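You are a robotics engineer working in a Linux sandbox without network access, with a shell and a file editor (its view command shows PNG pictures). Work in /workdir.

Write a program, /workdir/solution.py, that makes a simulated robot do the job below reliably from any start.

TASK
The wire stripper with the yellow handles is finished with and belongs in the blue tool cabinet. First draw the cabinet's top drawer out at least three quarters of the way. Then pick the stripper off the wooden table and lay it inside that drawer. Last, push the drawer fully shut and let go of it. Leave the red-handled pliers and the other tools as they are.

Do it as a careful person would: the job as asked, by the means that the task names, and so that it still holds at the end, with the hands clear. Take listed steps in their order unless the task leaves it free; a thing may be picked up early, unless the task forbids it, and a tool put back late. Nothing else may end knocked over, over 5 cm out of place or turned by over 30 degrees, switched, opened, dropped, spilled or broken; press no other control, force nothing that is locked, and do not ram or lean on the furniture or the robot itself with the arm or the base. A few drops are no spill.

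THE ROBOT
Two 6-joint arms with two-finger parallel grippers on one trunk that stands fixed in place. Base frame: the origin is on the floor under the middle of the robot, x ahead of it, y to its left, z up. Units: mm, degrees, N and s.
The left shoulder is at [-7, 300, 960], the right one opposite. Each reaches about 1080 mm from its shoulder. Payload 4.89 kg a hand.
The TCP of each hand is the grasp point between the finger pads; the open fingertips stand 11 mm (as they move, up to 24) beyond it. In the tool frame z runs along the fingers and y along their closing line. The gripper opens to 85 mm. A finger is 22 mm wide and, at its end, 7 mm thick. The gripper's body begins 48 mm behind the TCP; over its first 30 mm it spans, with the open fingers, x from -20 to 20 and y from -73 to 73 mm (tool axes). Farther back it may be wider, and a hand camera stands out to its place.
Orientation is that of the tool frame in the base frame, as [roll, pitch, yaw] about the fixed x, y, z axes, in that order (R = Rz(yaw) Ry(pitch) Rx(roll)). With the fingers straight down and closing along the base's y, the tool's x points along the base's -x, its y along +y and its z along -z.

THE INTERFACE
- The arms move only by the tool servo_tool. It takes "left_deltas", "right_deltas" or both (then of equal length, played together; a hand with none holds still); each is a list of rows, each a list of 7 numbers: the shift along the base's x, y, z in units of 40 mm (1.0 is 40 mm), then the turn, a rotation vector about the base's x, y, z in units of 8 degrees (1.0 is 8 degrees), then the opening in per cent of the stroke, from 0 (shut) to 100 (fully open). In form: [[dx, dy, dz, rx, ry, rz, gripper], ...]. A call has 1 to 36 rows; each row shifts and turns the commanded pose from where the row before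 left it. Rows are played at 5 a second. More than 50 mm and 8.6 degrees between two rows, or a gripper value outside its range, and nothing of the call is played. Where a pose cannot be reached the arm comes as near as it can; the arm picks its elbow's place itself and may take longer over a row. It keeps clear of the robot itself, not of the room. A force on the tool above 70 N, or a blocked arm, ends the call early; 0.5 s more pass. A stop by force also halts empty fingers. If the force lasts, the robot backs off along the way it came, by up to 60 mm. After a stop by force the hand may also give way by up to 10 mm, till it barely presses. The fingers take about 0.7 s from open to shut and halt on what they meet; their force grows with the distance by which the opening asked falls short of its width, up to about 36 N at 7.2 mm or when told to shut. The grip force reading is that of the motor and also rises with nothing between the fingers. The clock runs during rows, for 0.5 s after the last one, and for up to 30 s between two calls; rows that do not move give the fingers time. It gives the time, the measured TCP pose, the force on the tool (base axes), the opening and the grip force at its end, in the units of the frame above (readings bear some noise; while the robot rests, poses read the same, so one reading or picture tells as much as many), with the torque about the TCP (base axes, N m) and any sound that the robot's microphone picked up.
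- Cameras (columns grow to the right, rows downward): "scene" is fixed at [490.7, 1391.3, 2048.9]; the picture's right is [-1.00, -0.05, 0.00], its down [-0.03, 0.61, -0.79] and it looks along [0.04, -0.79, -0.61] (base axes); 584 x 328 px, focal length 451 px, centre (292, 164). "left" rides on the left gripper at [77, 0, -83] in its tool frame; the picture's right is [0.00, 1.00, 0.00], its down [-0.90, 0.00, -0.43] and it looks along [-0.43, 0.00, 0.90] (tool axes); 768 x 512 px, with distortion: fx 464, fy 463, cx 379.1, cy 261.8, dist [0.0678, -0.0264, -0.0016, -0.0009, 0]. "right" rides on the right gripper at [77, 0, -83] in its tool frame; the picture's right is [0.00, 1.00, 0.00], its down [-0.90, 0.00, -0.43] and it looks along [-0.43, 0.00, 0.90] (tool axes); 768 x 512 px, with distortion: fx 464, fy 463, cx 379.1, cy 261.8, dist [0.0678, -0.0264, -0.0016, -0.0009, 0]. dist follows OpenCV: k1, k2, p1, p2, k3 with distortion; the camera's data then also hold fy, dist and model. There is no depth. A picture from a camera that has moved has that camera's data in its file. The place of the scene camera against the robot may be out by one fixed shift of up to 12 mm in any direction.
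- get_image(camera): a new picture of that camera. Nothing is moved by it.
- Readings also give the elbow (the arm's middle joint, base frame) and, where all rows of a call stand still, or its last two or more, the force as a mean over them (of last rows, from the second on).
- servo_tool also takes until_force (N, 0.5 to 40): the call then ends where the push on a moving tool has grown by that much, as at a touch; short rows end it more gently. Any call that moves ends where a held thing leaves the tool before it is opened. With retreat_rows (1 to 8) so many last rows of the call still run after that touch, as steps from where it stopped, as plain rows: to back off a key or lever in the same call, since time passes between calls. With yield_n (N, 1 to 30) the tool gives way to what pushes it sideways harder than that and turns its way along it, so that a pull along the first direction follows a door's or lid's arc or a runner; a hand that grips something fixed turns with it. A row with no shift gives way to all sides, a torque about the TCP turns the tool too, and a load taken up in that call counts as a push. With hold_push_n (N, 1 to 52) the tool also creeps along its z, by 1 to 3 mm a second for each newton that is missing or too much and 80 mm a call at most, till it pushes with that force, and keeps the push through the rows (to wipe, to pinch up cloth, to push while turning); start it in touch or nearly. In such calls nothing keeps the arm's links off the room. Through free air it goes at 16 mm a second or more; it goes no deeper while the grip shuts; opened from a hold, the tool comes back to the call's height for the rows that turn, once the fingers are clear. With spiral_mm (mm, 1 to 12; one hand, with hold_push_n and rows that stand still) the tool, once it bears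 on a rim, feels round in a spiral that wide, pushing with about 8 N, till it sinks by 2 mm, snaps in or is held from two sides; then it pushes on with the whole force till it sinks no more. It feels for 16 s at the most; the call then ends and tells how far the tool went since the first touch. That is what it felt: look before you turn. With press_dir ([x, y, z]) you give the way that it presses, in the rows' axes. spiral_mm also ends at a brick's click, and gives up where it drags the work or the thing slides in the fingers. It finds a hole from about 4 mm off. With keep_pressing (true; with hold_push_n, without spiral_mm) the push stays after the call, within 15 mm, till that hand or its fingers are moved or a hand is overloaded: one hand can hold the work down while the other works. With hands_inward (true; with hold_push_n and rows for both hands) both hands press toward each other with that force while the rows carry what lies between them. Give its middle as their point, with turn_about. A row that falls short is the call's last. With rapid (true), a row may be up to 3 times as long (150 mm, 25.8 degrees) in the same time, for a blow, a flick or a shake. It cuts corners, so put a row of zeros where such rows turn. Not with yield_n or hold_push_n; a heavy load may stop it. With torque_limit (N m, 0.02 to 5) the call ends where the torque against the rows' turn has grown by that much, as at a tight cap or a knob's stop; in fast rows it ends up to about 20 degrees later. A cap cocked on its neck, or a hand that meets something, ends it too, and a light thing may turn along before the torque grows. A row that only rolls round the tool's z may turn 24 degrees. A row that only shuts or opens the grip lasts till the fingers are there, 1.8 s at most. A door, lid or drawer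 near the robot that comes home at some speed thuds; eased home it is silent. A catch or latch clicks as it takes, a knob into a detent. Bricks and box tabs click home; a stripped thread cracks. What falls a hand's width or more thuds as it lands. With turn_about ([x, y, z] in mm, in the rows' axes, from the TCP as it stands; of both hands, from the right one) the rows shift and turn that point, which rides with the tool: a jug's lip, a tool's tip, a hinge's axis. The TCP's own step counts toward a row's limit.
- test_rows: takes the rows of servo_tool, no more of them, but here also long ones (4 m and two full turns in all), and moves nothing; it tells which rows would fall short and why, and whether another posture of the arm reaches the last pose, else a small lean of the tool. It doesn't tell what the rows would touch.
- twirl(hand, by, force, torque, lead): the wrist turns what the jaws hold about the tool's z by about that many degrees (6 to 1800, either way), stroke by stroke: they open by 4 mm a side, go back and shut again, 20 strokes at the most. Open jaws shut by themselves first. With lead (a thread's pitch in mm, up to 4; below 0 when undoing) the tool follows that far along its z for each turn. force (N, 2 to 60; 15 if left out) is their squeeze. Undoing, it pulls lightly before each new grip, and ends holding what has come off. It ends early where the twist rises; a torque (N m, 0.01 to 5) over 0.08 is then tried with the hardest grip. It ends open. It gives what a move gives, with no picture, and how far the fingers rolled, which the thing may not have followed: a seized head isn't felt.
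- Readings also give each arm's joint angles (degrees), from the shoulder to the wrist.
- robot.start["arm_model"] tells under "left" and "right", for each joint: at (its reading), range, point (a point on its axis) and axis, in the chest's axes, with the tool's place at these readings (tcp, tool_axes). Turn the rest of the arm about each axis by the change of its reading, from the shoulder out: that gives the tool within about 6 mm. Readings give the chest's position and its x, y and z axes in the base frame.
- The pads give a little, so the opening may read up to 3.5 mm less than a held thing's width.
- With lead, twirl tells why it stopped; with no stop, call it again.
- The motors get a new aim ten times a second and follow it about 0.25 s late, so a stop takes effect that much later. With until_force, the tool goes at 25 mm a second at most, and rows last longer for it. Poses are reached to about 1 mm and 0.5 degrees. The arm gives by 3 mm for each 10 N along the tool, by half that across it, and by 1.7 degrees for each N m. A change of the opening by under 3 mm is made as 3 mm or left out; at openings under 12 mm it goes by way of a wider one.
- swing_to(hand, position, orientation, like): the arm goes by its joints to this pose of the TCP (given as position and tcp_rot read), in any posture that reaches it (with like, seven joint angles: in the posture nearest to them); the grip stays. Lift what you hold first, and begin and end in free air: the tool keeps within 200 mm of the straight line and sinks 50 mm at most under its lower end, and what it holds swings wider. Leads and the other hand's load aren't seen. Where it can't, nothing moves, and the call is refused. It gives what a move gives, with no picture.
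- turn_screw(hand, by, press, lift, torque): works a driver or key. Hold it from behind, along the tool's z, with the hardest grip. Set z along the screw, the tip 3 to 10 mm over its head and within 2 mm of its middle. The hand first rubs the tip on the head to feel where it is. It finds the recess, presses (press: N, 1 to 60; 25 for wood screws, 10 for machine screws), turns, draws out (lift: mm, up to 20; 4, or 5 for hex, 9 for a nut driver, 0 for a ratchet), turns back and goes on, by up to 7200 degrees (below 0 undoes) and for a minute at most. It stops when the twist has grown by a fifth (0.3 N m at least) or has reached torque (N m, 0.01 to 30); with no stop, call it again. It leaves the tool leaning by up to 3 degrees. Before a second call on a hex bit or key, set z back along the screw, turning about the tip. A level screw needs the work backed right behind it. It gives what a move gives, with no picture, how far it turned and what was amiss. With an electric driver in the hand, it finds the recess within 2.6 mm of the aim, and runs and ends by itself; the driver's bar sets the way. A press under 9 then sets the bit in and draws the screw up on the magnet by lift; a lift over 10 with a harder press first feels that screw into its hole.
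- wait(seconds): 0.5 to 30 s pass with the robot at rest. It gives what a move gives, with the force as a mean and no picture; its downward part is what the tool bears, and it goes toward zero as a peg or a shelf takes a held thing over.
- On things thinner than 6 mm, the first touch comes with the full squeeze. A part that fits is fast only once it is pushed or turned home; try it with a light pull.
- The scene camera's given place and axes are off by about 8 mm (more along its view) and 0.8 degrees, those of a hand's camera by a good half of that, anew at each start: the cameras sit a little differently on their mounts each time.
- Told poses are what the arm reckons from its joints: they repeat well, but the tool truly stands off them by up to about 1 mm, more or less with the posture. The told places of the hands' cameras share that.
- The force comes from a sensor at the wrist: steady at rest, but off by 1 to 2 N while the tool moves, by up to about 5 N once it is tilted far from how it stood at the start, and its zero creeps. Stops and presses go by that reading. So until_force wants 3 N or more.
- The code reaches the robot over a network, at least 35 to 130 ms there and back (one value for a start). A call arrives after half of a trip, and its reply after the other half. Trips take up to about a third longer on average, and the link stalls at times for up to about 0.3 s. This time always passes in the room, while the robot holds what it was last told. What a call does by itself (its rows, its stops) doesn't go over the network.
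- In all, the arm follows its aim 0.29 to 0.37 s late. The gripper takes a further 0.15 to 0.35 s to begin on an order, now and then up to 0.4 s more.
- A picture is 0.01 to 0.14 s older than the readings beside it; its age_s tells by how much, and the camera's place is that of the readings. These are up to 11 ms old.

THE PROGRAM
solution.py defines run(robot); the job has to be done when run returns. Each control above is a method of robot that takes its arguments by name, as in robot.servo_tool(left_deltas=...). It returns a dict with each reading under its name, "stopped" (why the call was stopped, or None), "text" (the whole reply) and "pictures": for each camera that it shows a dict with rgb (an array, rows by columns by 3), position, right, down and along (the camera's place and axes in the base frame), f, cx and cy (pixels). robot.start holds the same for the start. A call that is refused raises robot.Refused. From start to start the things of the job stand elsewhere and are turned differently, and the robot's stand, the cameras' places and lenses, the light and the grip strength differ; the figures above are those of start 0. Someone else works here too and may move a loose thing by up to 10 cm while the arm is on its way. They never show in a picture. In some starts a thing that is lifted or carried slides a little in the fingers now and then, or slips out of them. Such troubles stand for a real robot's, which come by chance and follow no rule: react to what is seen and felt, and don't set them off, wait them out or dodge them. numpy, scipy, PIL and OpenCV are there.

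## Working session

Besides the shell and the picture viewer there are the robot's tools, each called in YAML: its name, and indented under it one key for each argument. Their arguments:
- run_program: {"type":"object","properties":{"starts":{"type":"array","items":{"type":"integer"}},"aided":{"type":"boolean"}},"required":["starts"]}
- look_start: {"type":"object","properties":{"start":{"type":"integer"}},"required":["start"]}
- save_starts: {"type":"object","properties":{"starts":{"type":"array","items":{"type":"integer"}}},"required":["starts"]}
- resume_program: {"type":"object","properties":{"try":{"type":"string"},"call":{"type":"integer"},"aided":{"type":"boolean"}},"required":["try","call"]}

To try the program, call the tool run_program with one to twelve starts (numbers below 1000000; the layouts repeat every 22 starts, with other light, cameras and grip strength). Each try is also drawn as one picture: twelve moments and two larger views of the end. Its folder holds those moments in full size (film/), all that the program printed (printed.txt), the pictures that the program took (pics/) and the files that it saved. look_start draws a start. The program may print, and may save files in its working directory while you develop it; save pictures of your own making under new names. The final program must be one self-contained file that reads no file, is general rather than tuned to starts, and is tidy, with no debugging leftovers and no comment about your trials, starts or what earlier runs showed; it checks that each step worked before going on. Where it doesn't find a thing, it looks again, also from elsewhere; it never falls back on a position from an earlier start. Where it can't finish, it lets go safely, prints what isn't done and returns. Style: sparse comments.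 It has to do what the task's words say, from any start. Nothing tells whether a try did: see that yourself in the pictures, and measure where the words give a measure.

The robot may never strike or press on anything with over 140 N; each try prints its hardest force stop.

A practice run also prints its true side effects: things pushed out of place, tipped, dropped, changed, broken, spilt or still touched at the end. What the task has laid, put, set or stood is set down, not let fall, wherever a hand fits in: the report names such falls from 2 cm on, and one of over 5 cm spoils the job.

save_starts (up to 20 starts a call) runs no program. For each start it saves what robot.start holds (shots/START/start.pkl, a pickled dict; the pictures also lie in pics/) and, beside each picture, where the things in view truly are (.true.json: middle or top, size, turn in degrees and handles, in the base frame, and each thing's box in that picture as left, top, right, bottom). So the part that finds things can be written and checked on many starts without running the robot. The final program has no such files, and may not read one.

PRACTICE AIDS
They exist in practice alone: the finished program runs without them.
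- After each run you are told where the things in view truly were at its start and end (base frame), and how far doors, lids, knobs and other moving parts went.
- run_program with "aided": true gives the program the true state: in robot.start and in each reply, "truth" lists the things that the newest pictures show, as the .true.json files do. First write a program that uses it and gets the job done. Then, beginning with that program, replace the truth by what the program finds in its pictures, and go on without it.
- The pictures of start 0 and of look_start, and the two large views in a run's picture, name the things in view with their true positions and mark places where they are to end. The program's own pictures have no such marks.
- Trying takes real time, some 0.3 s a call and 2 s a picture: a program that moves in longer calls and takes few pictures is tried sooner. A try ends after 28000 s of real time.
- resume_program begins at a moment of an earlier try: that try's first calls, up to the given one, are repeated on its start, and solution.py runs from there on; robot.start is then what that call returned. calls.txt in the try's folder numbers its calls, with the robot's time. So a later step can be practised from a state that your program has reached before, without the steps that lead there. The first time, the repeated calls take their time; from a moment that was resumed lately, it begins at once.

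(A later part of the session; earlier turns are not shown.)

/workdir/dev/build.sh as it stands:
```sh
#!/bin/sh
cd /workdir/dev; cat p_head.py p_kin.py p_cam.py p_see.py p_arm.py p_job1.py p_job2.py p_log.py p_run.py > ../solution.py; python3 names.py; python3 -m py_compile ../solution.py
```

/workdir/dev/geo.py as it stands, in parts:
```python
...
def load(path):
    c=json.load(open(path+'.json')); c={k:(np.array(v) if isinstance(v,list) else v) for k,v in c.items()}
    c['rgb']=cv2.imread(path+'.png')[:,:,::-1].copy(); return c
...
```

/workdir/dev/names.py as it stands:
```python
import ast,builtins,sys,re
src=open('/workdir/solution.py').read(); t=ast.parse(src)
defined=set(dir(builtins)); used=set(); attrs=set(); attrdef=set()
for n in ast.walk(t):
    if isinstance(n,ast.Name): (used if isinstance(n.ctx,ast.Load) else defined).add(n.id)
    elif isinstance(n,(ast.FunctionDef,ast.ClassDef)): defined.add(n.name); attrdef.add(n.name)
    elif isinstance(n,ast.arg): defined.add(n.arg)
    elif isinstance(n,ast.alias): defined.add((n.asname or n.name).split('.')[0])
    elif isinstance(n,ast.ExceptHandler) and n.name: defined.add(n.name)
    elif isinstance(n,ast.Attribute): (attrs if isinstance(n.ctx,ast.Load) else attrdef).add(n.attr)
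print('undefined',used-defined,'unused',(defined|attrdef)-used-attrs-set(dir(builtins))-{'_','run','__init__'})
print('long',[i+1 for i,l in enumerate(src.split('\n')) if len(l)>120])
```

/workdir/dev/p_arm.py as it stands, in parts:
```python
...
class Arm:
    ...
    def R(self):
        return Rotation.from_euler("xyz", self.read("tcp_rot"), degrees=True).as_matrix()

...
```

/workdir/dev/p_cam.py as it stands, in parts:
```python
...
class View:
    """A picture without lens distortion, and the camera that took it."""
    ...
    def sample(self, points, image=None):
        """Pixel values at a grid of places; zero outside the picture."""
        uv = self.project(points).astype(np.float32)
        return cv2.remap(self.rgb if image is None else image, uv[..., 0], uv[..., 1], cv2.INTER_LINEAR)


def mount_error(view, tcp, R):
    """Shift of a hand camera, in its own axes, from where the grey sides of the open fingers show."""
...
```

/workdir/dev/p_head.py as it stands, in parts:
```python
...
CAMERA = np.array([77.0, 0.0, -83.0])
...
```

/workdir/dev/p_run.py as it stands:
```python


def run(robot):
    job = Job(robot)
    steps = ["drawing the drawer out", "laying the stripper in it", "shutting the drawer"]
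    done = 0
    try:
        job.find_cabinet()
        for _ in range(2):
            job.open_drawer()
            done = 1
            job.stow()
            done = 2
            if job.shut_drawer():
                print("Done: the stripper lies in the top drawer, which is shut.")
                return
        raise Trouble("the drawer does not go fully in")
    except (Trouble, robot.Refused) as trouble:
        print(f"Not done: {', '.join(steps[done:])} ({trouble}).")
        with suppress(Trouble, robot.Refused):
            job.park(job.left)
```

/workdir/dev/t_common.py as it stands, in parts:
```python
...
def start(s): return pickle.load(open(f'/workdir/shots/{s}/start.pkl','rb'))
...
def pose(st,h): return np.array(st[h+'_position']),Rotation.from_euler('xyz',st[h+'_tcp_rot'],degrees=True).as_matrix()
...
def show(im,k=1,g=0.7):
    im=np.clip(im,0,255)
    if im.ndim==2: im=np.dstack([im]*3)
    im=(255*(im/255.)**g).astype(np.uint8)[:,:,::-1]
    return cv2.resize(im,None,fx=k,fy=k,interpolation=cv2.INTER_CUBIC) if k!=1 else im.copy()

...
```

View /workdir/runs/020_start111/film.png

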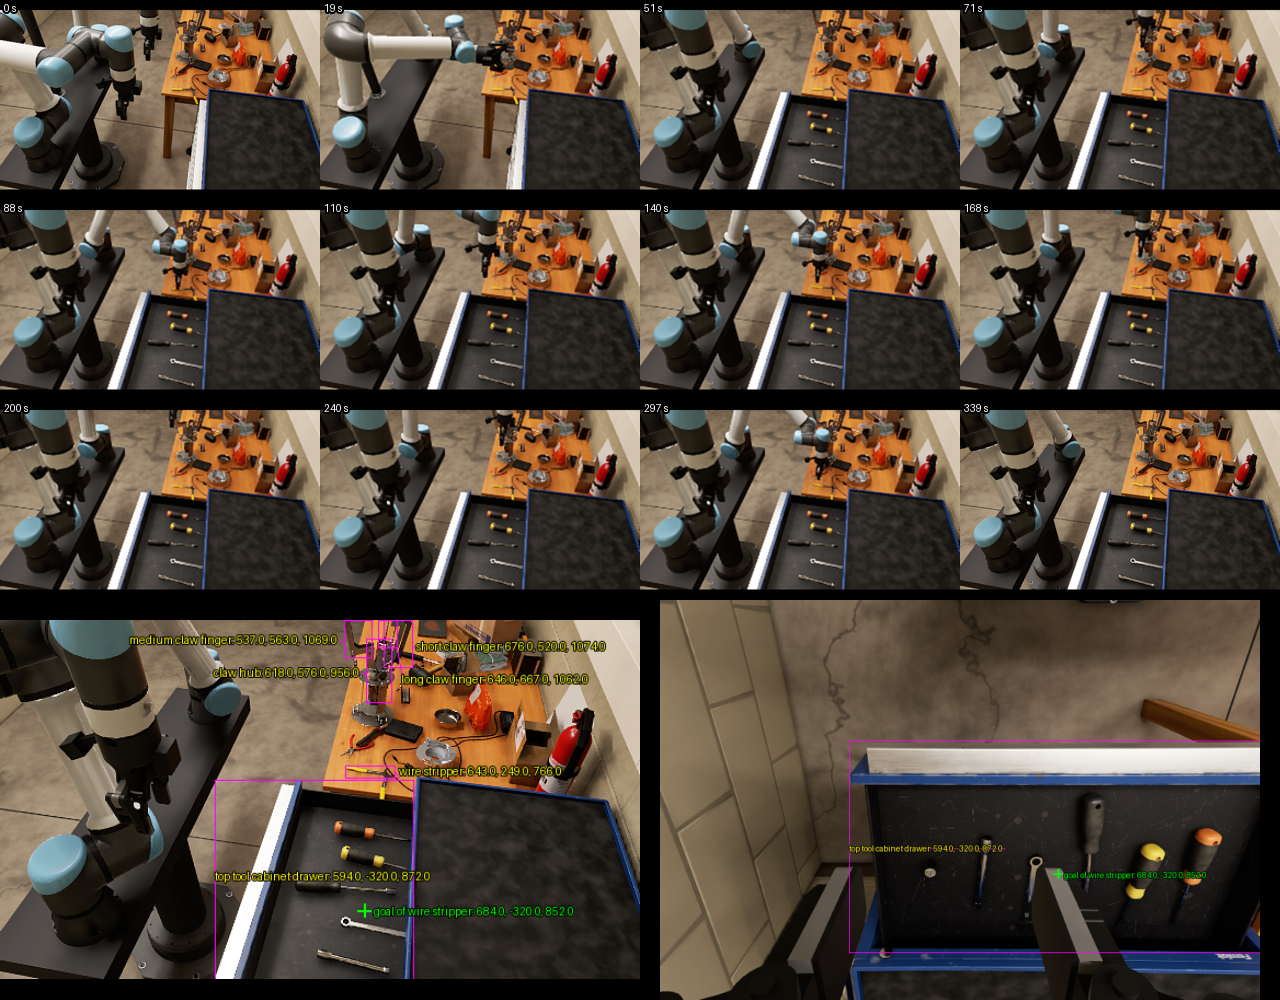

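```bash
cd /workdir/runs/020_start111; ls . pics | head -120; sed -n 20,70p calls.txt | cut -c1-220
```

```text
.:
calls.txt
film
film.png
pics
printed.txt
solution.py

pics:
000_left.json
000_left.png
000_right.json
000_right.png
000_scene.json
000_scene.png
005_left.json
005_left.png
028_left.json
028_left.png
030_left.json
030_left.png
032_left.json
032_left.png
033_scene.json
033_scene.png
035_left.json
035_left.png
039_left.json
039_left.png
041_left.json
041_left.png
043_left.json
043_left.png
049_left.json
049_left.png
061_left.json
061_left.png
063_left.json
063_left.png
065_left.json
065_left.png
069_left.json
069_left.png
073_left.json
073_left.png
075_left.json
075_left.png
077_left.json
077_left.png
082_left.json
082_left.png
093_left.json
093_left.png
095_left.json
095_left.png
098_left.json
098_left.png
101_left.json
101_left.png
105_left.json
105_left.png
107_left.json
107_left.png
109_left.json
109_left.png
114_left.json
114_left.png
125_left.json
125_left.png
127_left.json
127_left.png
129_left.json
129_left.png
132_left.json
132_left.png
135_left.json
135_left.png
137_left.json
137_left.png
139_left.json
139_left.png
144_left.json
144_left.png
150_left.json
150_left.png
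152_left.json
152_left.png
154_left.json
154_left.png
156_left.json
156_left.png
160_left.json
160_left.png
162_left.json
162_left.png
164_left.json
164_left.png
169_left.json
169_left.png
179_left.json
179_left.png
181_left.json
181_left.png
183_left.json
183_left.png
187_left.json
187_left.png
190_left.json
190_left.png
192_left.json
192_left.png
194_left.json
194_left.png
199_left.json
199_left.png
209_left.json
209_left.png
211_left.json
211_left.png
213_left.json
20 57.2 s get_image
21 58.9 s servo_tool
22 59.0 s get_image
23 61.0 s servo_tool
24 61.1 s get_image
25 65.1 s get_image
26 68.2 s servo_tool
27 68.3 s get_image
28 70.7 s servo_tool
29 72.2 s servo_tool
30 72.2 s get_image
31 73.9 s servo_tool
32 74.0 s get_image
33 75.7 s servo_tool
34 75.8 s get_image
35 79.8 s servo_tool
36 81.7 s servo_tool
37 83.7 s servo_tool
38 83.8 s get_image
39 84.7 s servo_tool
40 87.6 s servo_tool
41 89.4 s servo_tool
42 91.5 s servo_tool
43 93.9 s servo_tool
44 96.0 s servo_tool
45 98.1 s servo_tool
46 101.2 s servo_tool
47 101.2 s get_image
48 102.9 s servo_tool
49 103.0 s get_image
50 105.1 s servo_tool
51 105.1 s get_image
52 109.8 s servo_tool
53 112.4 s servo_tool
54 112.4 s get_image
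55 114.6 s servo_tool
56 116.1 s servo_tool
57 116.2 s get_image
58 117.9 s servo_tool
59 118.0 s get_image
60 119.7 s servo_tool
61 119.7 s get_image
62 123.8 s servo_tool
63 125.7 s servo_tool
64 127.8 s servo_tool
65 127.9 s get_image
66 128.8 s servo_tool
67 131.7 s servo_tool
68 133.5 s servo_tool
69 135.5 s servo_tool
70 138.0 s servo_tool
```

```bash
cd /workdir/runs/020_start111; python3 - <<'E'
from PIL import Image
names=['039','049','082','114','144','169']
im=Image.new('RGB',(768*2,512*3))
for i,n in enumerate(names):
    im.paste(Image.open(f'pics/{n}_left.png'),((i%2)*768,(i//2)*512))
im.save('/workdir/dev/m.png')
E
cd /workdir/dev; ./build.sh
```

```text
undefined set() unused set()
long [1010, 1022, 1023]
```

View /workdir/dev/m.png

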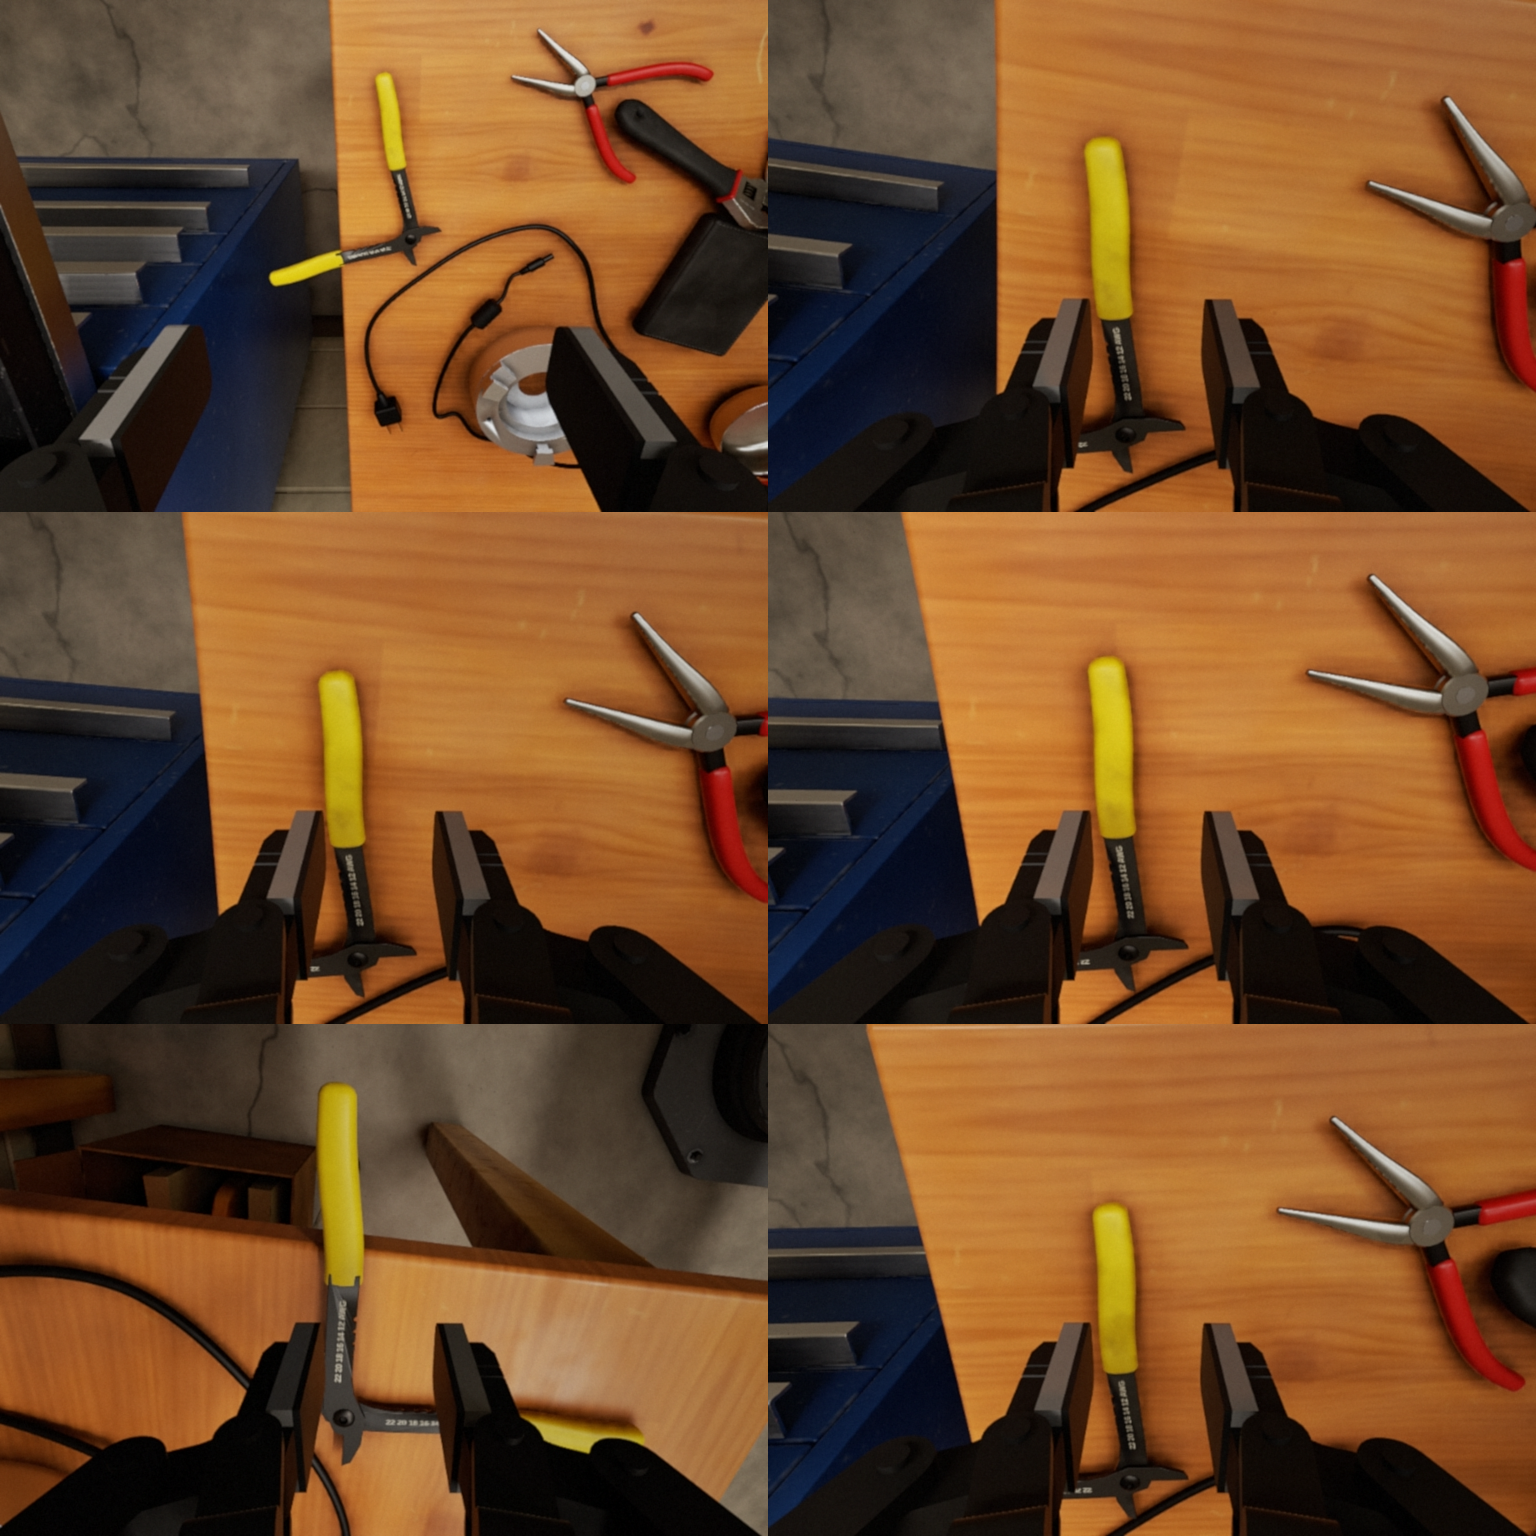

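run_program:
  starts: [111,118]

```text
start 111: the program ran to its end; ended at 333 s after 185 calls; force stops 0; side effects: none; picture: runs/021_start111/film.png
truly, at the start (base frame, mm): top tool cabinet drawer middle [901.0, -320.0, 872.0], slid to 0.0 (shut 0.0, open 375.0); wire stripper middle [640.0, 215.0, 766.0], turned -165.0 degrees
truly, at the end (base frame, mm): top tool cabinet drawer middle [594.0, -320.0, 872.0], slid to 307.1 (shut 0.0, open 375.0); wire stripper middle [641.0, 248.0, 766.0], turned -179.0 degrees; top tool cabinet drawer inside top [684.0, -320.0, 852.0], turned -90.0 degrees; medium claw finger middle [537.0, 563.0, 1069.0], turned to 0.0 degrees (shut 26.0, open -9.0); short claw finger middle [676.0, 520.0, 1074.0], turned to 0.0 degrees (shut 26.0, open -9.0); long claw finger middle [646.0, 667.0, 1062.0], turned to 0.0 degrees (shut 26.0, open -9.0); claw hub middle [618.0, 576.0, 956.0], slid to -0.0 (shut -16.0, open 5.0)
truly, parts that move: top tool cabinet drawer slides from 0 (shut) to 375 (open) mm: 0 at the start, 0 to 307.1 on the way, 307.1 at the end; medium claw finger turns from 26 (shut) to -9 (open) degrees: 0 at the start, 0 to 0 on the way, 0 at the end; short claw finger turns from 26 (shut) to -9 (open) degrees: 0 at the start, 0 to 0 on the way, 0 at the end; long claw finger turns from 26 (shut) to -9 (open) degrees: 0 at the start, 0 to 0 on the way, 0 at the end; claw hub slides from -16 (shut) to 5 (open) mm: -0 at the start, -0 to -0 on the way, -0 at the end; stripper handle turns from 7 (shut) to 105 (open) degrees: 90 at the start, 86.6 to 90 on the way, 86.6 at the end; second tool cabinet drawer slides from 0 (shut) to 375 (open) mm: 0 at the start, 0 to 0 on the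 way, 0 at the end; third tool cabinet drawer slides from 0 (shut) to 375 (open) mm: 0 at the start, 0 to 0 on the way, 0 at the end
Setback: the fingers did not close on the grip alone.
Setback: the fingers did not close on the grip alone.
Setback: the stripper is not where it was seen.
Setback: the fingers did not close on the grip alone.
Setback: the fingers did not close on the grip alone.
Setback: the stripper is not where it was seen.
Not done: laying the stripper in it, shutting the drawer (the stripper could not be brought into the drawer).

start 118: the program ran to its end; ended at 187 s after 73 calls; force stops 0; side effects: none; picture: runs/021_start118/film.png
truly, at the start (base frame, mm): top tool cabinet drawer middle [1001.0, -320.0, 872.0], slid to 0.0 (shut 0.0, open 375.0); wire stripper middle [711.0, 204.0, 766.0], turned -36.0 degrees; stripper handle middle [712.0, 304.0, 766.0], turned to 90.0 degrees (shut 7.0, open 105.0)
truly, at the end (base frame, mm): top tool cabinet drawer middle [1001.0, -320.0, 872.0], slid to -0.0 (shut 0.0, open 375.0); wire stripper middle [961.0, -120.0, 858.0], turned -95.0 degrees; medium claw finger middle [637.0, 563.0, 1069.0], turned to 0.0 degrees (shut 26.0, open -9.0)
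truly, parts that move: top tool cabinet drawer slides from 0 (shut) to 375 (open) mm: 0 at the start, 0 to 306.3 on the way, -0 at the end; stripper handle turns from 7 (shut) to 105 (open) degrees: 90 at the start, 90 to 90.5 on the way, 90.5 at the end; medium claw finger turns from 26 (shut) to -9 (open) degrees: 0 at the start, 0 to 0 on the way, 0 at the end; second tool cabinet drawer slides from 0 (shut) to 375 (open) mm: 0 at the start, 0 to 0 on the way, 0 at the end; third tool cabinet drawer slides from 0 (shut) to 375 (open) mm: 0 at the start, 0 to 0 on the way, 0 at the end; fourth tool cabinet drawer slides from 0 (shut) to 375 (open) mm: 0 at the start, 0 to 0 on the way, 0 at the end; short claw finger turns from 26 (shut) to -9 (open) degrees: 0 at the start, 0 to 0 on the way, 0 at the end; claw hub slides from -16 (shut) to 5 (open) mm: -0 at the start, -0 to -0 on the way, -0 at the end
Done: the stripper lies in the top drawer, which is shut.
```

```bash
cd /workdir/dev; grep '^#' ../runs/021_start111/log.txt | head -30; cat ../runs/021_start111/pics/000_left.json; cat t_common.py; python3 - <<'E'
from PIL import Image
im=Image.new('RGB',(768*2,512))
for i,n in enumerate(['left','right']):
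    im.paste(Image.open(f'/workdir/runs/021_start111/pics/000_{n}.png'),(i*768,0))
im.save('/workdir/dev/m.png')
E
```

```text
# cab [ 725.1 -309.9    0. ] 0.2 0.5
# plan right (240, 0, 1) 50.2
# touch 12.3
# pulled 307.4
# fit 54.3 [ 601.  -164.4  881.9] [-39.6  69.1  60.5]
# fit 67.4 [ 688.  -174.   874.4] [-73.2  25.2  63.3]
# fit 96.7 [706.8 145.3 765.2] [-34.3  93.9   0. ]
# fit 72.6 [593.5 214.6 768. ] [98.7 16.2  0. ]
# fit 53.3 [709.  156.1 768. ] [-29.3  95.6   0. ]
# fit 50.6 [604.  -80.7 768. ] [16.2 98.7  0. ]
# fit 34.0 [698.8 -95.1 768. ] [76.3 64.6  0. ]
# fit 95.6 [583.1 220.1 768. ] [99.  14.3  0. ]
# fit 96.1 [704.4 146.3 768. ] [-33.3  94.3   0. ]
# fit 97.4 [705.2 145.7 766.9] [-33.9  94.1  -0. ]
# fit 95.2 [583.3 219.6 768.1] [99.  14.2 -0. ]
# found False -271.4 14.6 6.4 8.1
# option 0 1 29.7 11.7 [-37.  472.6 785. ]
# option 0 -1 29.7 11.7 [-37.  472.6 785. ]
# option 1 1 37.7 4.2 [-134.8  532.4  785. ]
# option 1 -1 37.7 4.2 [-134.8  532.4  785. ]
# hover 95.9 [ 2.9 -1.9  0. ] -0.3
# gripped [0.8 0.  9.3] 0.0
# fit 54.1 [ 600.5 -164.1  883.1] [-43.4  67.2  60. ]
# fit 67.5 [ 687.4 -173.9  875.4] [-74.9  19.1  63.5]
# fit 89.5 [702.  150.4 764.5] [-57.1  65.1  50. ]
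# fit 96.3 [699.  150.9 768. ] [-27.9  96.    0. ]
# fit 95.0 [582.4 231.1 768. ] [99.5  9.9  0. ]
# fit 97.6 [700.9 150.8 764.7] [-27.6  96.1   0. ]
# fit 95.6 [583.2 231.3 765.9] [99.6  9.3 -0. ]
# found False -278.8 11.6 5.4 5.9
{"position": [396.8, 10.1, 1232.4], "right": [-0.0007, 1.0, -0.0007], "down": [0.9028, 0.001, 0.4301], "along": [0.4301, -0.0004, -0.9028], "f": 464.0, "cx": 379.1, "cy": 261.8, "fy": 463.0, "dist": [0.0678, -0.0264, -0.0016, -0.0009, 0], "model": "radial", "age_s": 0.016}import pickle,json,sys,time
for p in ['p_head','p_kin','p_cam','p_see']: exec(open(f'/workdir/dev/{p}.py').read())
np.set_printoptions(suppress=True,precision=1,linewidth=200)
def start(s): return pickle.load(open(f'/workdir/shots/{s}/start.pkl','rb'))
def truth(s):
    return {o['name']:o for c in ['scene','left','right'] for o in json.load(open(f'/workdir/shots/{s}/pics/000_{c}.true.json'))['things']}
def true_cab(s):
    a=truth(s)['top tool cabinet drawer']; yaw=np.degrees(np.arctan2(-a['axis'][1],-a['axis'][0]))
    o=np.array(a['handles'][0])-2*heading(yaw); return np.array([o[0],o[1],yaw])
def pose(st,h): return np.array(st[h+'_position']),Rotation.from_euler('xyz',st[h+'_tcp_rot'],degrees=True).as_matrix()
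def views(s):
    st=start(s); out=[View(st['pictures']['scene'])]
    for h in['left','right']:
        out.append(View(st['pictures'][h],mount_error(View(st['pictures'][h]),*pose(st,h))))
    return out
def runview(run,name):
    sys.path.insert(0,'/workdir/dev'); import geo
    s=int(run.split('start')[1]); cam=name.split('_')[1]
    c=geo.load(f'/workdir/runs/{run}/pics/{name}')
    if cam=='scene': return View(c)
    c0=geo.load(f'/workdir/runs/{run}/pics/000_{cam}')
    try: st=start(s); p,R=pose(st,cam)
    except FileNotFoundError:
        A=np.array([c0['right'],c0['down'],c0['along']]); T=np.array([[0,1,0],[-.9026,0,-.4305],[-.4305,0,.9026]])
        R=facing(0); p=c0['position']-R@CAMERA
    return View(c,mount_error(View(c0),p,R))
def show(im,k=1,g=0.7):
    im=np.clip(im,0,255)
    if im.ndim==2: im=np.dstack([im]*3)
    im=(255*(im/255.)**g).astype(np.uint8)[:,:,::-1]
    return cv2.resize(im,None,fx=k,fy=k,interpolation=cv2.INTER_CUBIC) if k!=1 else im.copy()

def DBG(*a):
    if VERB: print('#', *[np.round(x, 1) if isinstance(x, (float, np.ndarray)) else x for x in a])
VERB=True
```

View /workdir/dev/m.png

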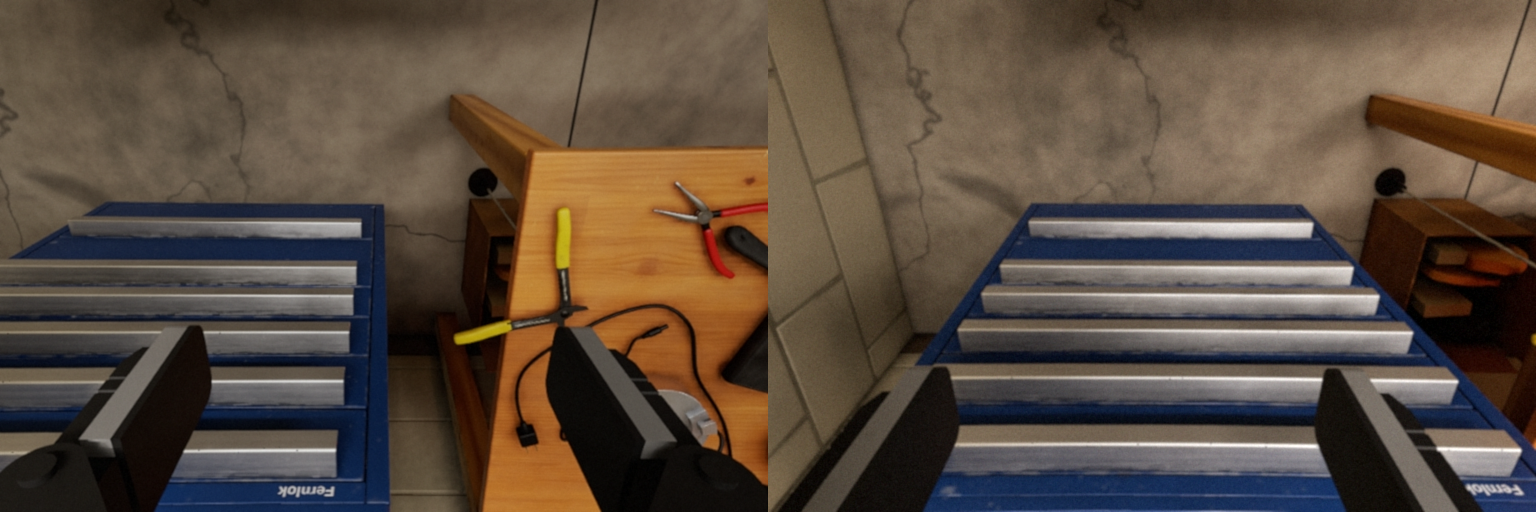

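save_starts:
  starts: [110,111,112,113,114,115,116,117,118,119,120,121]

```text
shots/110: start.pkl, pics/000_scene.true.json, pics/000_right.true.json, pics/000_left.true.json
shots/111: start.pkl, pics/000_scene.true.json, pics/000_right.true.json, pics/000_left.true.json
shots/112: start.pkl, pics/000_scene.true.json, pics/000_right.true.json, pics/000_left.true.json
shots/113: start.pkl, pics/000_scene.true.json, pics/000_right.true.json, pics/000_left.true.json
shots/114: start.pkl, pics/000_scene.true.json, pics/000_right.true.json, pics/000_left.true.json
shots/115: start.pkl, pics/000_scene.true.json, pics/000_right.true.json, pics/000_left.true.json
shots/116: start.pkl, pics/000_scene.true.json, pics/000_right.true.json, pics/000_left.true.json
shots/117: start.pkl, pics/000_scene.true.json, pics/000_right.true.json, pics/000_left.true.json
shots/118: start.pkl, pics/000_scene.true.json, pics/000_right.true.json, pics/000_left.true.json
shots/119: start.pkl, pics/000_scene.true.json, pics/000_right.true.json, pics/000_left.true.json
shots/120: start.pkl, pics/000_scene.true.json, pics/000_right.true.json, pics/000_left.true.json
shots/121: start.pkl, pics/000_scene.true.json, pics/000_right.true.json, pics/000_left.true.json
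```

```bash
cd /workdir/dev; cat > t11.py <<'E'
from t_common import *
import os
ss=sorted(int(s) for s in os.listdir('/workdir/shots'))
for s in ss:
    st=start(s); out=[]
    for h in ['left','right']:
        v=View(st['pictures'][h]); p,R=pose(st,h)
        e=mount_error(v,p,R)
        out.append(R.T@(e@v.axes))
    print(s,*out, st['pictures']['left']['f'],st['pictures']['left']['cx'],st['pictures']['left']['cy'], R.T@(v.position-p))
E
python3 t11.py; grep '^#\|left' ../runs/021_start111/log.txt | grep -A6 -B3 'gripped' | head -5;  grep -B6 -A3 'gripped' ../runs/021_start111/log.txt | head -24 | cut -c1-230
```

```text
0 [ 4.4 -3.7 -6.9] [1.4 5.  0.6] 464.0 379.1 261.8 [ 77.3  -1.3 -82.9]
1 [ 0.7  1.7 -3.7] [-1.2  0.9 -5.3] 464.0 379.1 261.8 [ 76.6   1.3 -83. ]
2 [ 3.1 -1.1 -3.7] [ 1.3 -2.8  5.5] 464.0 379.1 261.8 [ 76.9   0.8 -83. ]
3 [-1.   0.   4.4] [-3.4  2.   5.8] 464.0 379.1 261.8 [ 77.9  -1.4 -82.8]
4 [-5.3 -1.7  3.7] [ 2.1 -2.5 -7.5] 464.0 379.1 261.8 [ 76.6   1.5 -83. ]
5 [-1.   4.4  3.6] [ 1.6  2.2 -1.5] 464.0 379.1 261.8 [ 76.8  -1.2 -82.9]
6 [-6.6  4.9  0.2] [ 8.1  5.8 -9.5] 464.0 379.1 261.8 [ 76.   -1.2 -82.3]
7 [ 4.  -2.8 -0.2] [ 2.4 -4.2 -2.3] 464.0 379.1 261.8 [ 78.2  -0.6 -82.7]
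8 [-0.2 -0.9 -4.6] [-1.5  3.5  7.1] 464.0 379.1 261.8 [ 75.9  -0.4 -82.7]
9 [-1.2  0.8  0.1] [-3.8  2.1  5.3] 464.0 379.1 261.8 [ 76.6  -1.2 -83. ]
10 [-4.6 -3.7  1.2] [-6.   1.4  1.2] 464.0 379.1 261.8 [ 76.8  -1.4 -83. ]
11 [-2.6 -0.5  3.7] [ 4.2  0.2 -8.5] 464.0 379.1 261.8 [ 77.8   1.  -82.9]
12 [ 3.7 -0.9 -1.8] [ 4.   2.4 -5.9] 464.0 379.1 261.8 [ 76.1  -1.1 -83. ]
13 [ 1.4  1.4 -1.9] [-1.9 -2.5 -0.6] 464.0 379.1 261.8 [ 75.4   0.5 -83. ]
14 [ 2.4 -6.9 -7.8] [-1.6  4.4  2.7] 464.0 379.1 261.8 [ 76.3   1.1 -82.9]
15 [-2.1  4.2  1. ] [ 3.5  4.7 -4. ] 464.0 379.1 261.8 [ 76.8  -1.  -82.8]
16 [-5.  -3.8  4.9] [-2.2  2.  -4. ] 464.0 379.1 261.8 [ 78.2   0.3 -82.7]
17 [-6.1  0.2  6.8] [ 4.   0.7 -5.5] 464.0 379.1 261.8 [ 75.8  -0.8 -83.2]
18 [-1.4  6.  -2.3] [ 5.4 -0.4 -5.3] 464.0 379.1 261.8 [ 75.9   0.  -83.2]
19 [-0.6  3.7  2.5] [-3.1 -1.7 -0.7] 464.0 379.1 261.8 [ 78.    0.7 -83.2]
20 [11.2 -9.  -3.5] [1.4 3.6 7.5] 464.0 379.1 261.8 [ 75.7  -0.7 -83. ]
21 [-0.6  0.  -0. ] [ 2.5  1.6 -3.5] 464.0 379.1 261.8 [ 76.8  -1.8 -82.9]
22 [-3.8 -1.6 -2.3] [2.4 1.4 1.8] 464.0 379.1 261.8 [ 75.4   0.8 -83. ]
23 [-5.2  0.1  7.9] [ 2.3 -1.  -1.4] 464.0 379.1 261.8 [ 76.7   1.5 -82.9]
24 [-0.7  2.  11.7] [ 0.1  4.  -0.9] 464.0 379.1 261.8 [ 78.1   0.3 -83. ]
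25 [ 2.   1.  -4.6] [-1.1  2.  -2.7] 464.0 379.1 261.8 [ 77.8   0.8 -82.7]
26 [-2.7  6.2  6.5] [-5.2 -1.2  5.6] 464.0 379.1 261.8 [ 76.2  -1.  -82.8]
27 [-4.1  2.  -3. ] [-5.  -0.7  3.3] 464.0 379.1 261.8 [ 78.3   1.  -82.9]
28 [-12.4  -3.5  15.6] [ 1.9 -3.7 -7.2] 464.0 379.1 261.8 [ 77.    1.6 -83. ]
29 [ 2.1  1.9 -3.4] [ 1.  -2.7 -0.1] 464.0 379.1 261.8 [ 75.3   0.9 -83.1]
30 [-0.6  2.6  2.4] [-3.5 -1.9  5.2] 464.0 379.1 261.8 [ 78.2  -0.5 -82.9]
31 [-0.6 -2.6 -2.4] [-0.1  3.6  3.9] 464.0 379.1 261.8 [ 77.3  -1.1 -82.8]
32 [ 2.6  7.5 -4.3] [ 2.   2.  -9.7] 464.0 379.1 261.8 [ 76.3   1.1 -83.1]
33 [1.4 3.4 1.5] [-4.3  5.7  4.3] 464.0 379.1 261.8 [ 77.9   0.8 -82.7]
34 [1.7 5.9 3.5] [ 1.2 -1.8  0.5] 464.0 379.1 261.8 [ 77.4   1.2 -82.7]
35 [  7.8  -0.9 -10.1] [-2.1  3.2  3.8] 464.0 379.1 261.8 [ 77.6  -1.  -83. ]
36 [ 5.2 -3.2 -4.9] [3.8 3.7 4.3] 464.0 379.1 261.8 [ 75.7   0.2 -82.9]
37 [-3.2 -1.5  7.7] [ 1.4 -2.7 -0.8] 464.0 379.1 261.8 [ 75.6  -0.7 -82.7]
38 [-2.2  5.1  2.5] [  3.1   1.7 -13.5] 464.0 379.1 261.8 [ 77.   -1.  -80.9]
39 [3.5 7.9 1.6] [ 3.  -5.7  1.2] 464.0 379.1 261.8 [ 75.5   0.8 -83.3]
110 [-2.6 -1.6 -4.8] [-0.1  6.3 -0.8] 464.0 379.1 261.8 [ 76.6  -1.4 -83. ]
111 [ 7.9 11.4 -1.1] [-1.9  3.8  8.2] 464.0 379.1 261.8 [ 77.8  -1.1 -83.1]
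112 [-3.1 -1.2  2.4] [-1.1  5.   2. ] 464.0 379.1 261.8 [ 75.4  -0.4 -83.2]
113 [-4.3 -5.   8.4] [2.4 2.9 3.6] 464.0 379.1 261.8 [ 76.2  -1.  -83.2]
114 [-2.9  2.2 -0.8] [-7.8  2.4  4.3] 464.0 379.1 261.8 [ 76.4   0.2 -82.9]
115 [-6.6  0.4 -1. ] [ 0.9 -3.7  2. ] 464.0 379.1 261.8 [ 76.5   1.4 -83.2]
116 [-3.2 -3.   4.3] [ 1.9 -2.7 -2.7] 464.0 379.1 261.8 [ 78.1  -0.7 -82.7]
117 [-0.5 -0.9  5.5] [-2.9  0.2  4.2] 464.0 379.1 261.8 [ 75.9   0.2 -83. ]
118 [-0.1  1.5  6.8] [-8.5  2.6  9.2] 464.0 379.1 261.8 [ 79.6  -1.1 -82.1]
119 [-4.3 -1.   2. ] [-4.4 -0.3 -4.1] 464.0 379.1 261.8 [ 76.5  -0.4 -82.6]
120 [-5.9  1.9 -0.5] [ 1.3  2.1 -6. ] 464.0 379.1 261.8 [ 76.1  -1.2 -83. ]
121 [-4.7 -1.4  0.2] [-3.4 -0.1  7.4] 464.0 379.1 261.8 [ 75.9   0.3 -82.9]
# option 1 -1 37.7 4.2 [-134.8  532.4  785. ]
# hover 95.9 [ 2.9 -1.9  0. ] -0.3
t88.1 l [599.3, 219.2, 792.0] [-179.9, -0.4, -171.8] F[0.2, -0.9, 1.5] g30.4 q[7, 29, 110, 139, 90, 15] {'until_force': 4} stopped in row 6 (left hand): the force on the tool changed by as much as was asked; the commanded pose now lies on the row's line
# gripped [0.8 0.  9.3] 0.0
# fit 54.1 [ 600.5 -164.1  883.1] [-43.4  67.2  60. ]
t82.0 l [601.6, 221.8, 839.9] [179.6, 0.2, -171.8] F[0.0, -0.3, 0.4] g30.4 q[7, 24, 109, 133, 90, 15]  
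# hover 95.9 [ 2.9 -1.9  0. ] -0.3
t83.2 l [598.7, 220.2, 840.0] [-179.9, -0.3, -171.8] F[0.7, 0.0, 0.4] g30.4 q[7, 24, 109, 132, 90, 15]  
t86.3 l [598.4, 219.6, 795.7] [-179.9, -0.4, -171.8] F[-0.3, -0.9, 1.1] g30.4 q[7, 28, 110, 139, 90, 15] {'until_force': 4} 
t88.1 l [599.3, 219.2, 792.0] [-179.9, -0.4, -171.8] F[0.2, -0.9, 1.5] g30.4 q[7, 29, 110, 139, 90, 15] {'until_force': 4} stopped in row 6 (left hand): the force on the tool changed by as much as was asked; the commanded pose now
t90.2 l [599.3, 219.9, 794.3] [-179.9, -0.3, -172.3] F[0.7, -0.5, 6.3] g0.0 q[7, 29, 110, 139, 90, 14]  
# gripped [0.8 0.  9.3] 0.0
t92.6 l [599.2, 219.9, 794.5] [-179.9, -0.4, -172.3] F[-0.3, -1.3, 0.6] g30.0 q[7, 29, 110, 139, 90, 14]  
t94.7 l [598.1, 220.0, 841.5] [-179.9, -0.3, -172.3] F[-0.5, -0.6, 0.6] g30.0 q[7, 24, 109, 132, 90, 14]  
t96.8 l [599.0, 219.5, 1024.6] [-179.9, -0.4, -172.3] F[-0.5, -1.0, 0.6] g30.0 q[7, 11, 95, 106, 90, 15]  
--
t126.6 l [601.5, 233.0, 839.4] [-179.7, -0.1, -174.7] F[0.1, -0.8, 0.8] g29.6 q[5, 24, 110, 133, 90, 11]  
# hover 97.0 [ 1.6 -1.9  0. ] 0.5
t127.6 l [599.2, 231.5, 841.0] [-179.7, 0.4, -174.2] F[-0.1, -0.3, 0.8] g30.0 q[6, 23, 110, 134, 90, 11]  
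t130.6 l [599.5, 231.4, 795.0] [-179.7, 0.4, -174.2] F[0.0, -1.1, 1.2] g29.6 q[6, 28, 112, 140, 90, 11] {'until_force': 4} 
t132.2 l [599.5, 231.4, 792.8] [-179.7, 0.3, -174.2] F[0.4, -0.7, 2.2] g30.0 q[6, 28, 112, 140, 90, 11] {'until_force': 4} stopped in row 5 (left hand): the force on the tool changed by as much as was asked; the commanded pose now
t134.3 l [599.8, 231.2, 794.3] [179.8, 0.3, -174.2] F[0.1, -0.3, 3.9] g0.0 q[6, 28, 111, 140, 90, 12]  
# gripped [0.  0.2 9.3] 0.0
t136.2 l [599.8, 231.0, 792.2] [179.8, 0.3, -174.2] F[-0.4, -0.3, 1.4] g30.0 q[6, 28, 111, 140, 90, 12]  
t138.2 l [599.0, 231.0, 842.7] [179.8, 0.3, -174.2] F[0.2, -0.7, 0.0] g30.0 q[6, 23, 110, 133, 90, 12]  
t140.3 l [599.3, 231.1, 1025.1] [179.8, 0.3, -174.2] F[0.0, -1.1, 0.0] g30.0 q[6, 11, 96, 107, 90, 12]  
--
t208.2 l [594.7, 242.6, 839.3] [-180.0, -0.1, -178.8] F[-0.3, 0.3, 1.2] g29.6 q[5, 23, 111, 134, 90, 6]  
# hover 95.5 [ 0.9 -0.8  0. ] -0.1
```

```bash
cd /workdir/dev; cat geo.py | head -30; cat > t12.py <<'E'
from t_common import *
import geo,glob,os
T=np.array([[0,1,0],[-.9026,0,-.4305],[-.4305,0,.9026]])
def pics(run):
    s=int(run.split('start')[1])
    out=[]
    for f in sorted(glob.glob(f'/workdir/runs/{run}/pics/*_left.png')):
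        out.append(geo.load(f[:-4]))
    return out
def toolview(c,c0,p,R):
    # the same picture, told as from the start pose
    d=dict(c); d.update({k:c0[k] for k in('position','right','down','along')}); return View(d)
if __name__=='__main__':
  for run in sys.argv[1:]:
    s=int(run.split('start')[1]); st=start(s); p,R=pose(st,'left'); P=pics(run)
    rows=[]
    for c in P[:10]:
        v=toolview(c,P[0],p,R); e=mount_error(v,p,R); print(run,R.T@(e@v.axes))
        ys, zs = np.arange(-70, 70, 0.25), np.arange(-40, 22, 0.5)
        Z, Y = np.meshgrid(zs, ys, indexing="ij")
        rows.append(v.sample(p + np.stack([np.full_like(Y, 11.), Y, Z], -1) @ R.T)[::-1])
    L=np.log(np.array(rows[:9])+10)
    rows+=[np.exp(L.mean(0))-10,np.exp(np.median(L,0))-10,np.exp(L.min(0))-10,np.exp(L.max(0))-10]
    cv2.imwrite('m.png',show(np.hstack([np.vstack(rows[:7]),np.vstack(rows[7:14])])))
E
python3 t12.py 020_start111
```

```text
import json,cv2,numpy as np
def load(path):
    c=json.load(open(path+'.json')); c={k:(np.array(v) if isinstance(v,list) else v) for k,v in c.items()}
    c['rgb']=cv2.imread(path+'.png')[:,:,::-1].copy(); return c
def Kd(c): return np.array([[c['f'],0,c['cx']],[0,c.get('fy',c['f']),c['cy']],[0,0,1.]]), np.array(c.get('dist',np.zeros(5)),float)
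def ray(c,uv):
    K,d=Kd(c); n=cv2.undistortPoints(np.array(uv,float).reshape(-1,1,2),K,d).reshape(-1,2)
    r=n[:,:1]*c['right']+n[:,1:]*c['down']+c['along']; return r/np.linalg.norm(r,axis=1,keepdims=True)
def proj(c,P):
    K,d=Kd(c); Q=(np.array(P,float).reshape(-1,3)-c['position'])@np.array([c['right'],c['down'],c['along']]).T
    return cv2.projectPoints(Q,np.zeros(3),np.zeros(3),K,d)[0].reshape(-1,2)
def tri(obs):
    A=np.zeros((3,3));b=np.zeros(3)
    for c,uv in obs:
        r=ray(c,uv)[0];M=np.eye(3)-np.outer(r,r);A+=M;b+=M@c['position']
    p=np.linalg.solve(A,b); return p.round(1),[np.round(proj(c,p)[0]-uv,1) for c,uv in obs]
def plane(c,uv,ax,val):
    r=ray(c,uv); return c['position']+r*((val-c['position'][ax])/r[:,ax])[:,None]
def crop(c,x0,y0,x1,y1,k=4):
    im=cv2.resize(c['rgb'][y0:y1,x0:x1,::-1],None,fx=k,fy=k,interpolation=cv2.INTER_CUBIC)
    im=(255*(im/255.)**0.7).astype(np.uint8)
    for x in range((x0+19)//20*20,x1,20): cv2.putText(im,str(x),(int((x-x0+.5)*k),12),0,0.4,(0,255,0)); cv2.line(im,(int((x-x0+.5)*k),0),(int((x-x0+.5)*k),20),(0,255,0))
    for y in range((y0+19)//20*20,y1,20): cv2.putText(im,str(y),(0,int((y-y0+.5)*k)),0,0.4,(0,255,0)); cv2.line(im,(0,int((y-y0+.5)*k)),(20,int((y-y0+.5)*k)),(0,255,0))
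    return im
def ortho(c,x0,x1,y0,y1,z,k=2):
    xs=np.arange(x1,x0,-1/k); ys=np.arange(y1,y0,-1/k)
    X,Y=np.meshgrid(xs,ys,indexing='ij'); P=np.stack([X,Y,np.full_like(X,z)],-1).reshape(-1,3)
    uv=proj(c,P).astype(np.float32).reshape(*X.shape,2)
    im=cv2.remap(c['rgb'][:,:,::-1].copy(),uv[...,0],uv[...,1],cv2.INTER_LINEAR)
    im=(255*(im/255.)**0.6).astype(np.uint8)
020_start111 [ 7.9 11.4 -1.1]
020_start111 [ 7.8 11.3 -0.8]
020_start111 [-6.1  0.5  9.4]
020_start111 [-6.1  0.5 -1.7]
020_start111 [-6.1  0.5  9.6]
020_start111 [-6.1  0.5 -1.7]
020_start111 [  7.8  11.3 -16.7]
020_start111 [ 7.8 11.3 -0.8]
020_start111 [-11.   -3.3  13.2]
020_start111 [0. 0. 0.]
```

View /workdir/dev/m.png

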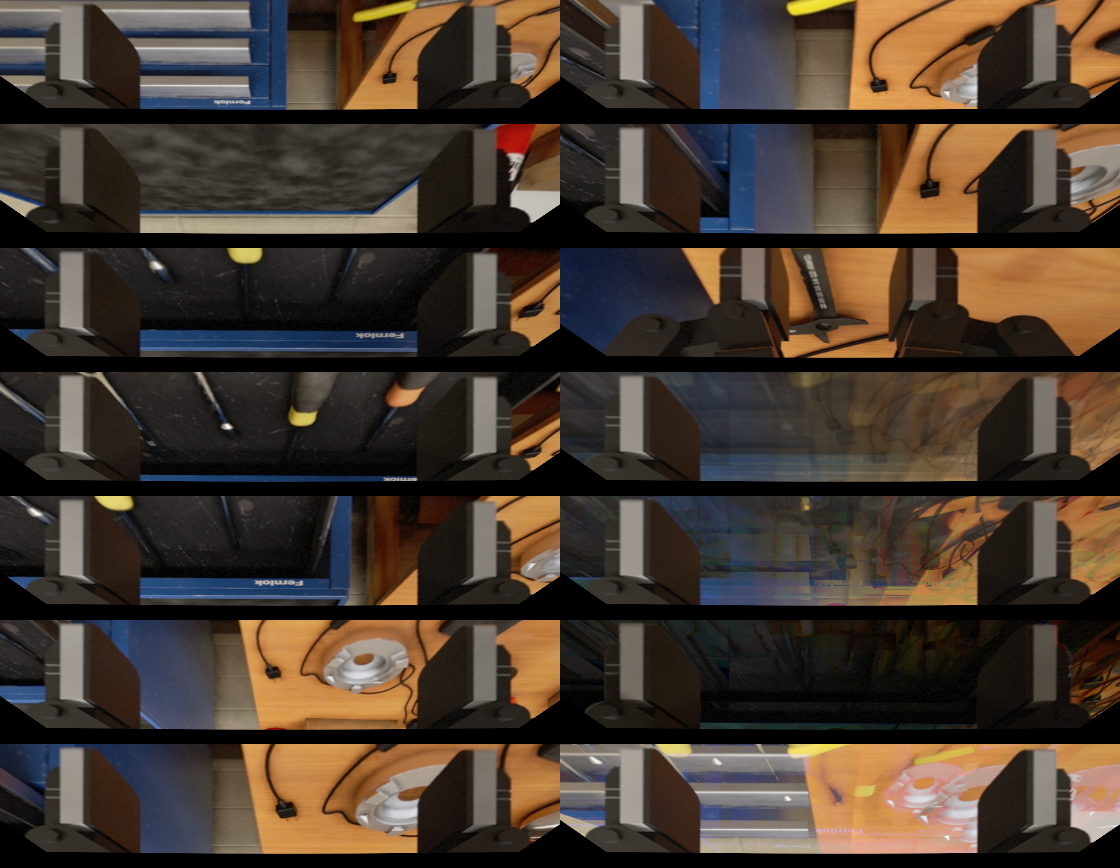

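```bash
cd /workdir/dev; cat > t13.py <<'E'
from t_common import *
import geo,glob,re
for run in sys.argv[1:]:
    L=[l for l in open(f'/workdir/runs/{run}/log.txt') if re.match(r't[\d.]+ l',l)]
    poses=[]
    for l in L:
        m=re.findall(r'\[([^\]]*)\]',l); p=np.array(eval(m[0])); R=Rotation.from_euler('xyz',eval(m[1]),degrees=True).as_matrix(); poses.append((p,R))
    for f in sorted(glob.glob(f'/workdir/runs/{run}/pics/*_left.png'))[:14]:
        c=geo.load(f[:-4])
        p,R=min(poses,key=lambda pr:np.linalg.norm(pr[0]+pr[1]@CAMERA-c['position']))
        print(f[-12:],R.T@(c['position']-p),np.degrees(np.arcsin([c['right']@R[:,0],c['right']@R[:,2],-c['along']@R[:,0]])))
E
python3 t13.py 021_start111 021_start118
```

```text
000_left.png [ 167.2   66.4 -115.2] [-0.2  0.2 25.4]
005_left.png [ 77.4   0.3 -83.2] [ 0.   0.  25.4]
028_left.png [ 77.3   0.3 -82.6] [-0.  -0.  25.4]
030_left.png [ 77.7   0.2 -82.8] [-0.1  0.  25.4]
032_left.png [ 77.    0.8 -83. ] [-0.5  0.  25.2]
035_left.png [ 77.7   0.1 -82.9] [-0.1  0.  25.5]
039_left.png [ 77.8  -0.2 -83. ] [ 0.  -0.  25.4]
041_left.png [ 77.7   0.1 -82.7] [-0.1  0.1 25.4]
043_left.png [ 77.6   0.3 -82.6] [-0.1  0.  25.5]
049_left.png [ 77.5   0.4 -83. ] [-0.  -0.  25.4]
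061_left.png [ 77.8   0.5 -82.6] [-0.2 -0.1 25.4]
063_left.png [ 77.7  -0.1 -83. ] [-0.  -0.  25.5]
065_left.png [ 77.5   0.4 -83.2] [ 0.4  0.3 25.6]
068_left.png [ 77.6   0.3 -82.6] [-0.1 -0.  25.5]
000_left.png [ 146.8  -93.4 -162.7] [-0.3  0.2 25.7]
005_left.png [ 76.9   0.1 -83.1] [ 0.1  0.  25.6]
029_left.png [ 77.3   0.2 -82.9] [ 0.   0.  25.6]
031_left.png [ 77.2   0.  -82.8] [-0.   0.1 25.6]
033_left.png [ 77.1  -0.1 -82.8] [ 0.  -0.  25.6]
037_left.png [ 77.   -0.  -82.9] [ 0.  -0.  25.6]
041_left.png [ 77.3  -0.  -82.8] [ 0.  -0.  25.6]
043_left.png [ 77.3   0.2 -83.2] [-0.   0.1 25.6]
046_left.png [ 77.3  -0.1 -83.4] [ 0.1  0.1 25.6]
051_left.png [ 76.5   0.3 -82.9] [ 0.   0.1 25.4]
073_left.png [ 76.6  -0.4 -83.1] [ 0.1 -0.2 25.7]
076_left.png [ 77.1   0.3 -82.9] [ 0.2 -0.1 25.6]
078_left.png [ 77.2  -0.  -83.3] [ 0.1 -0.  25.6]
```

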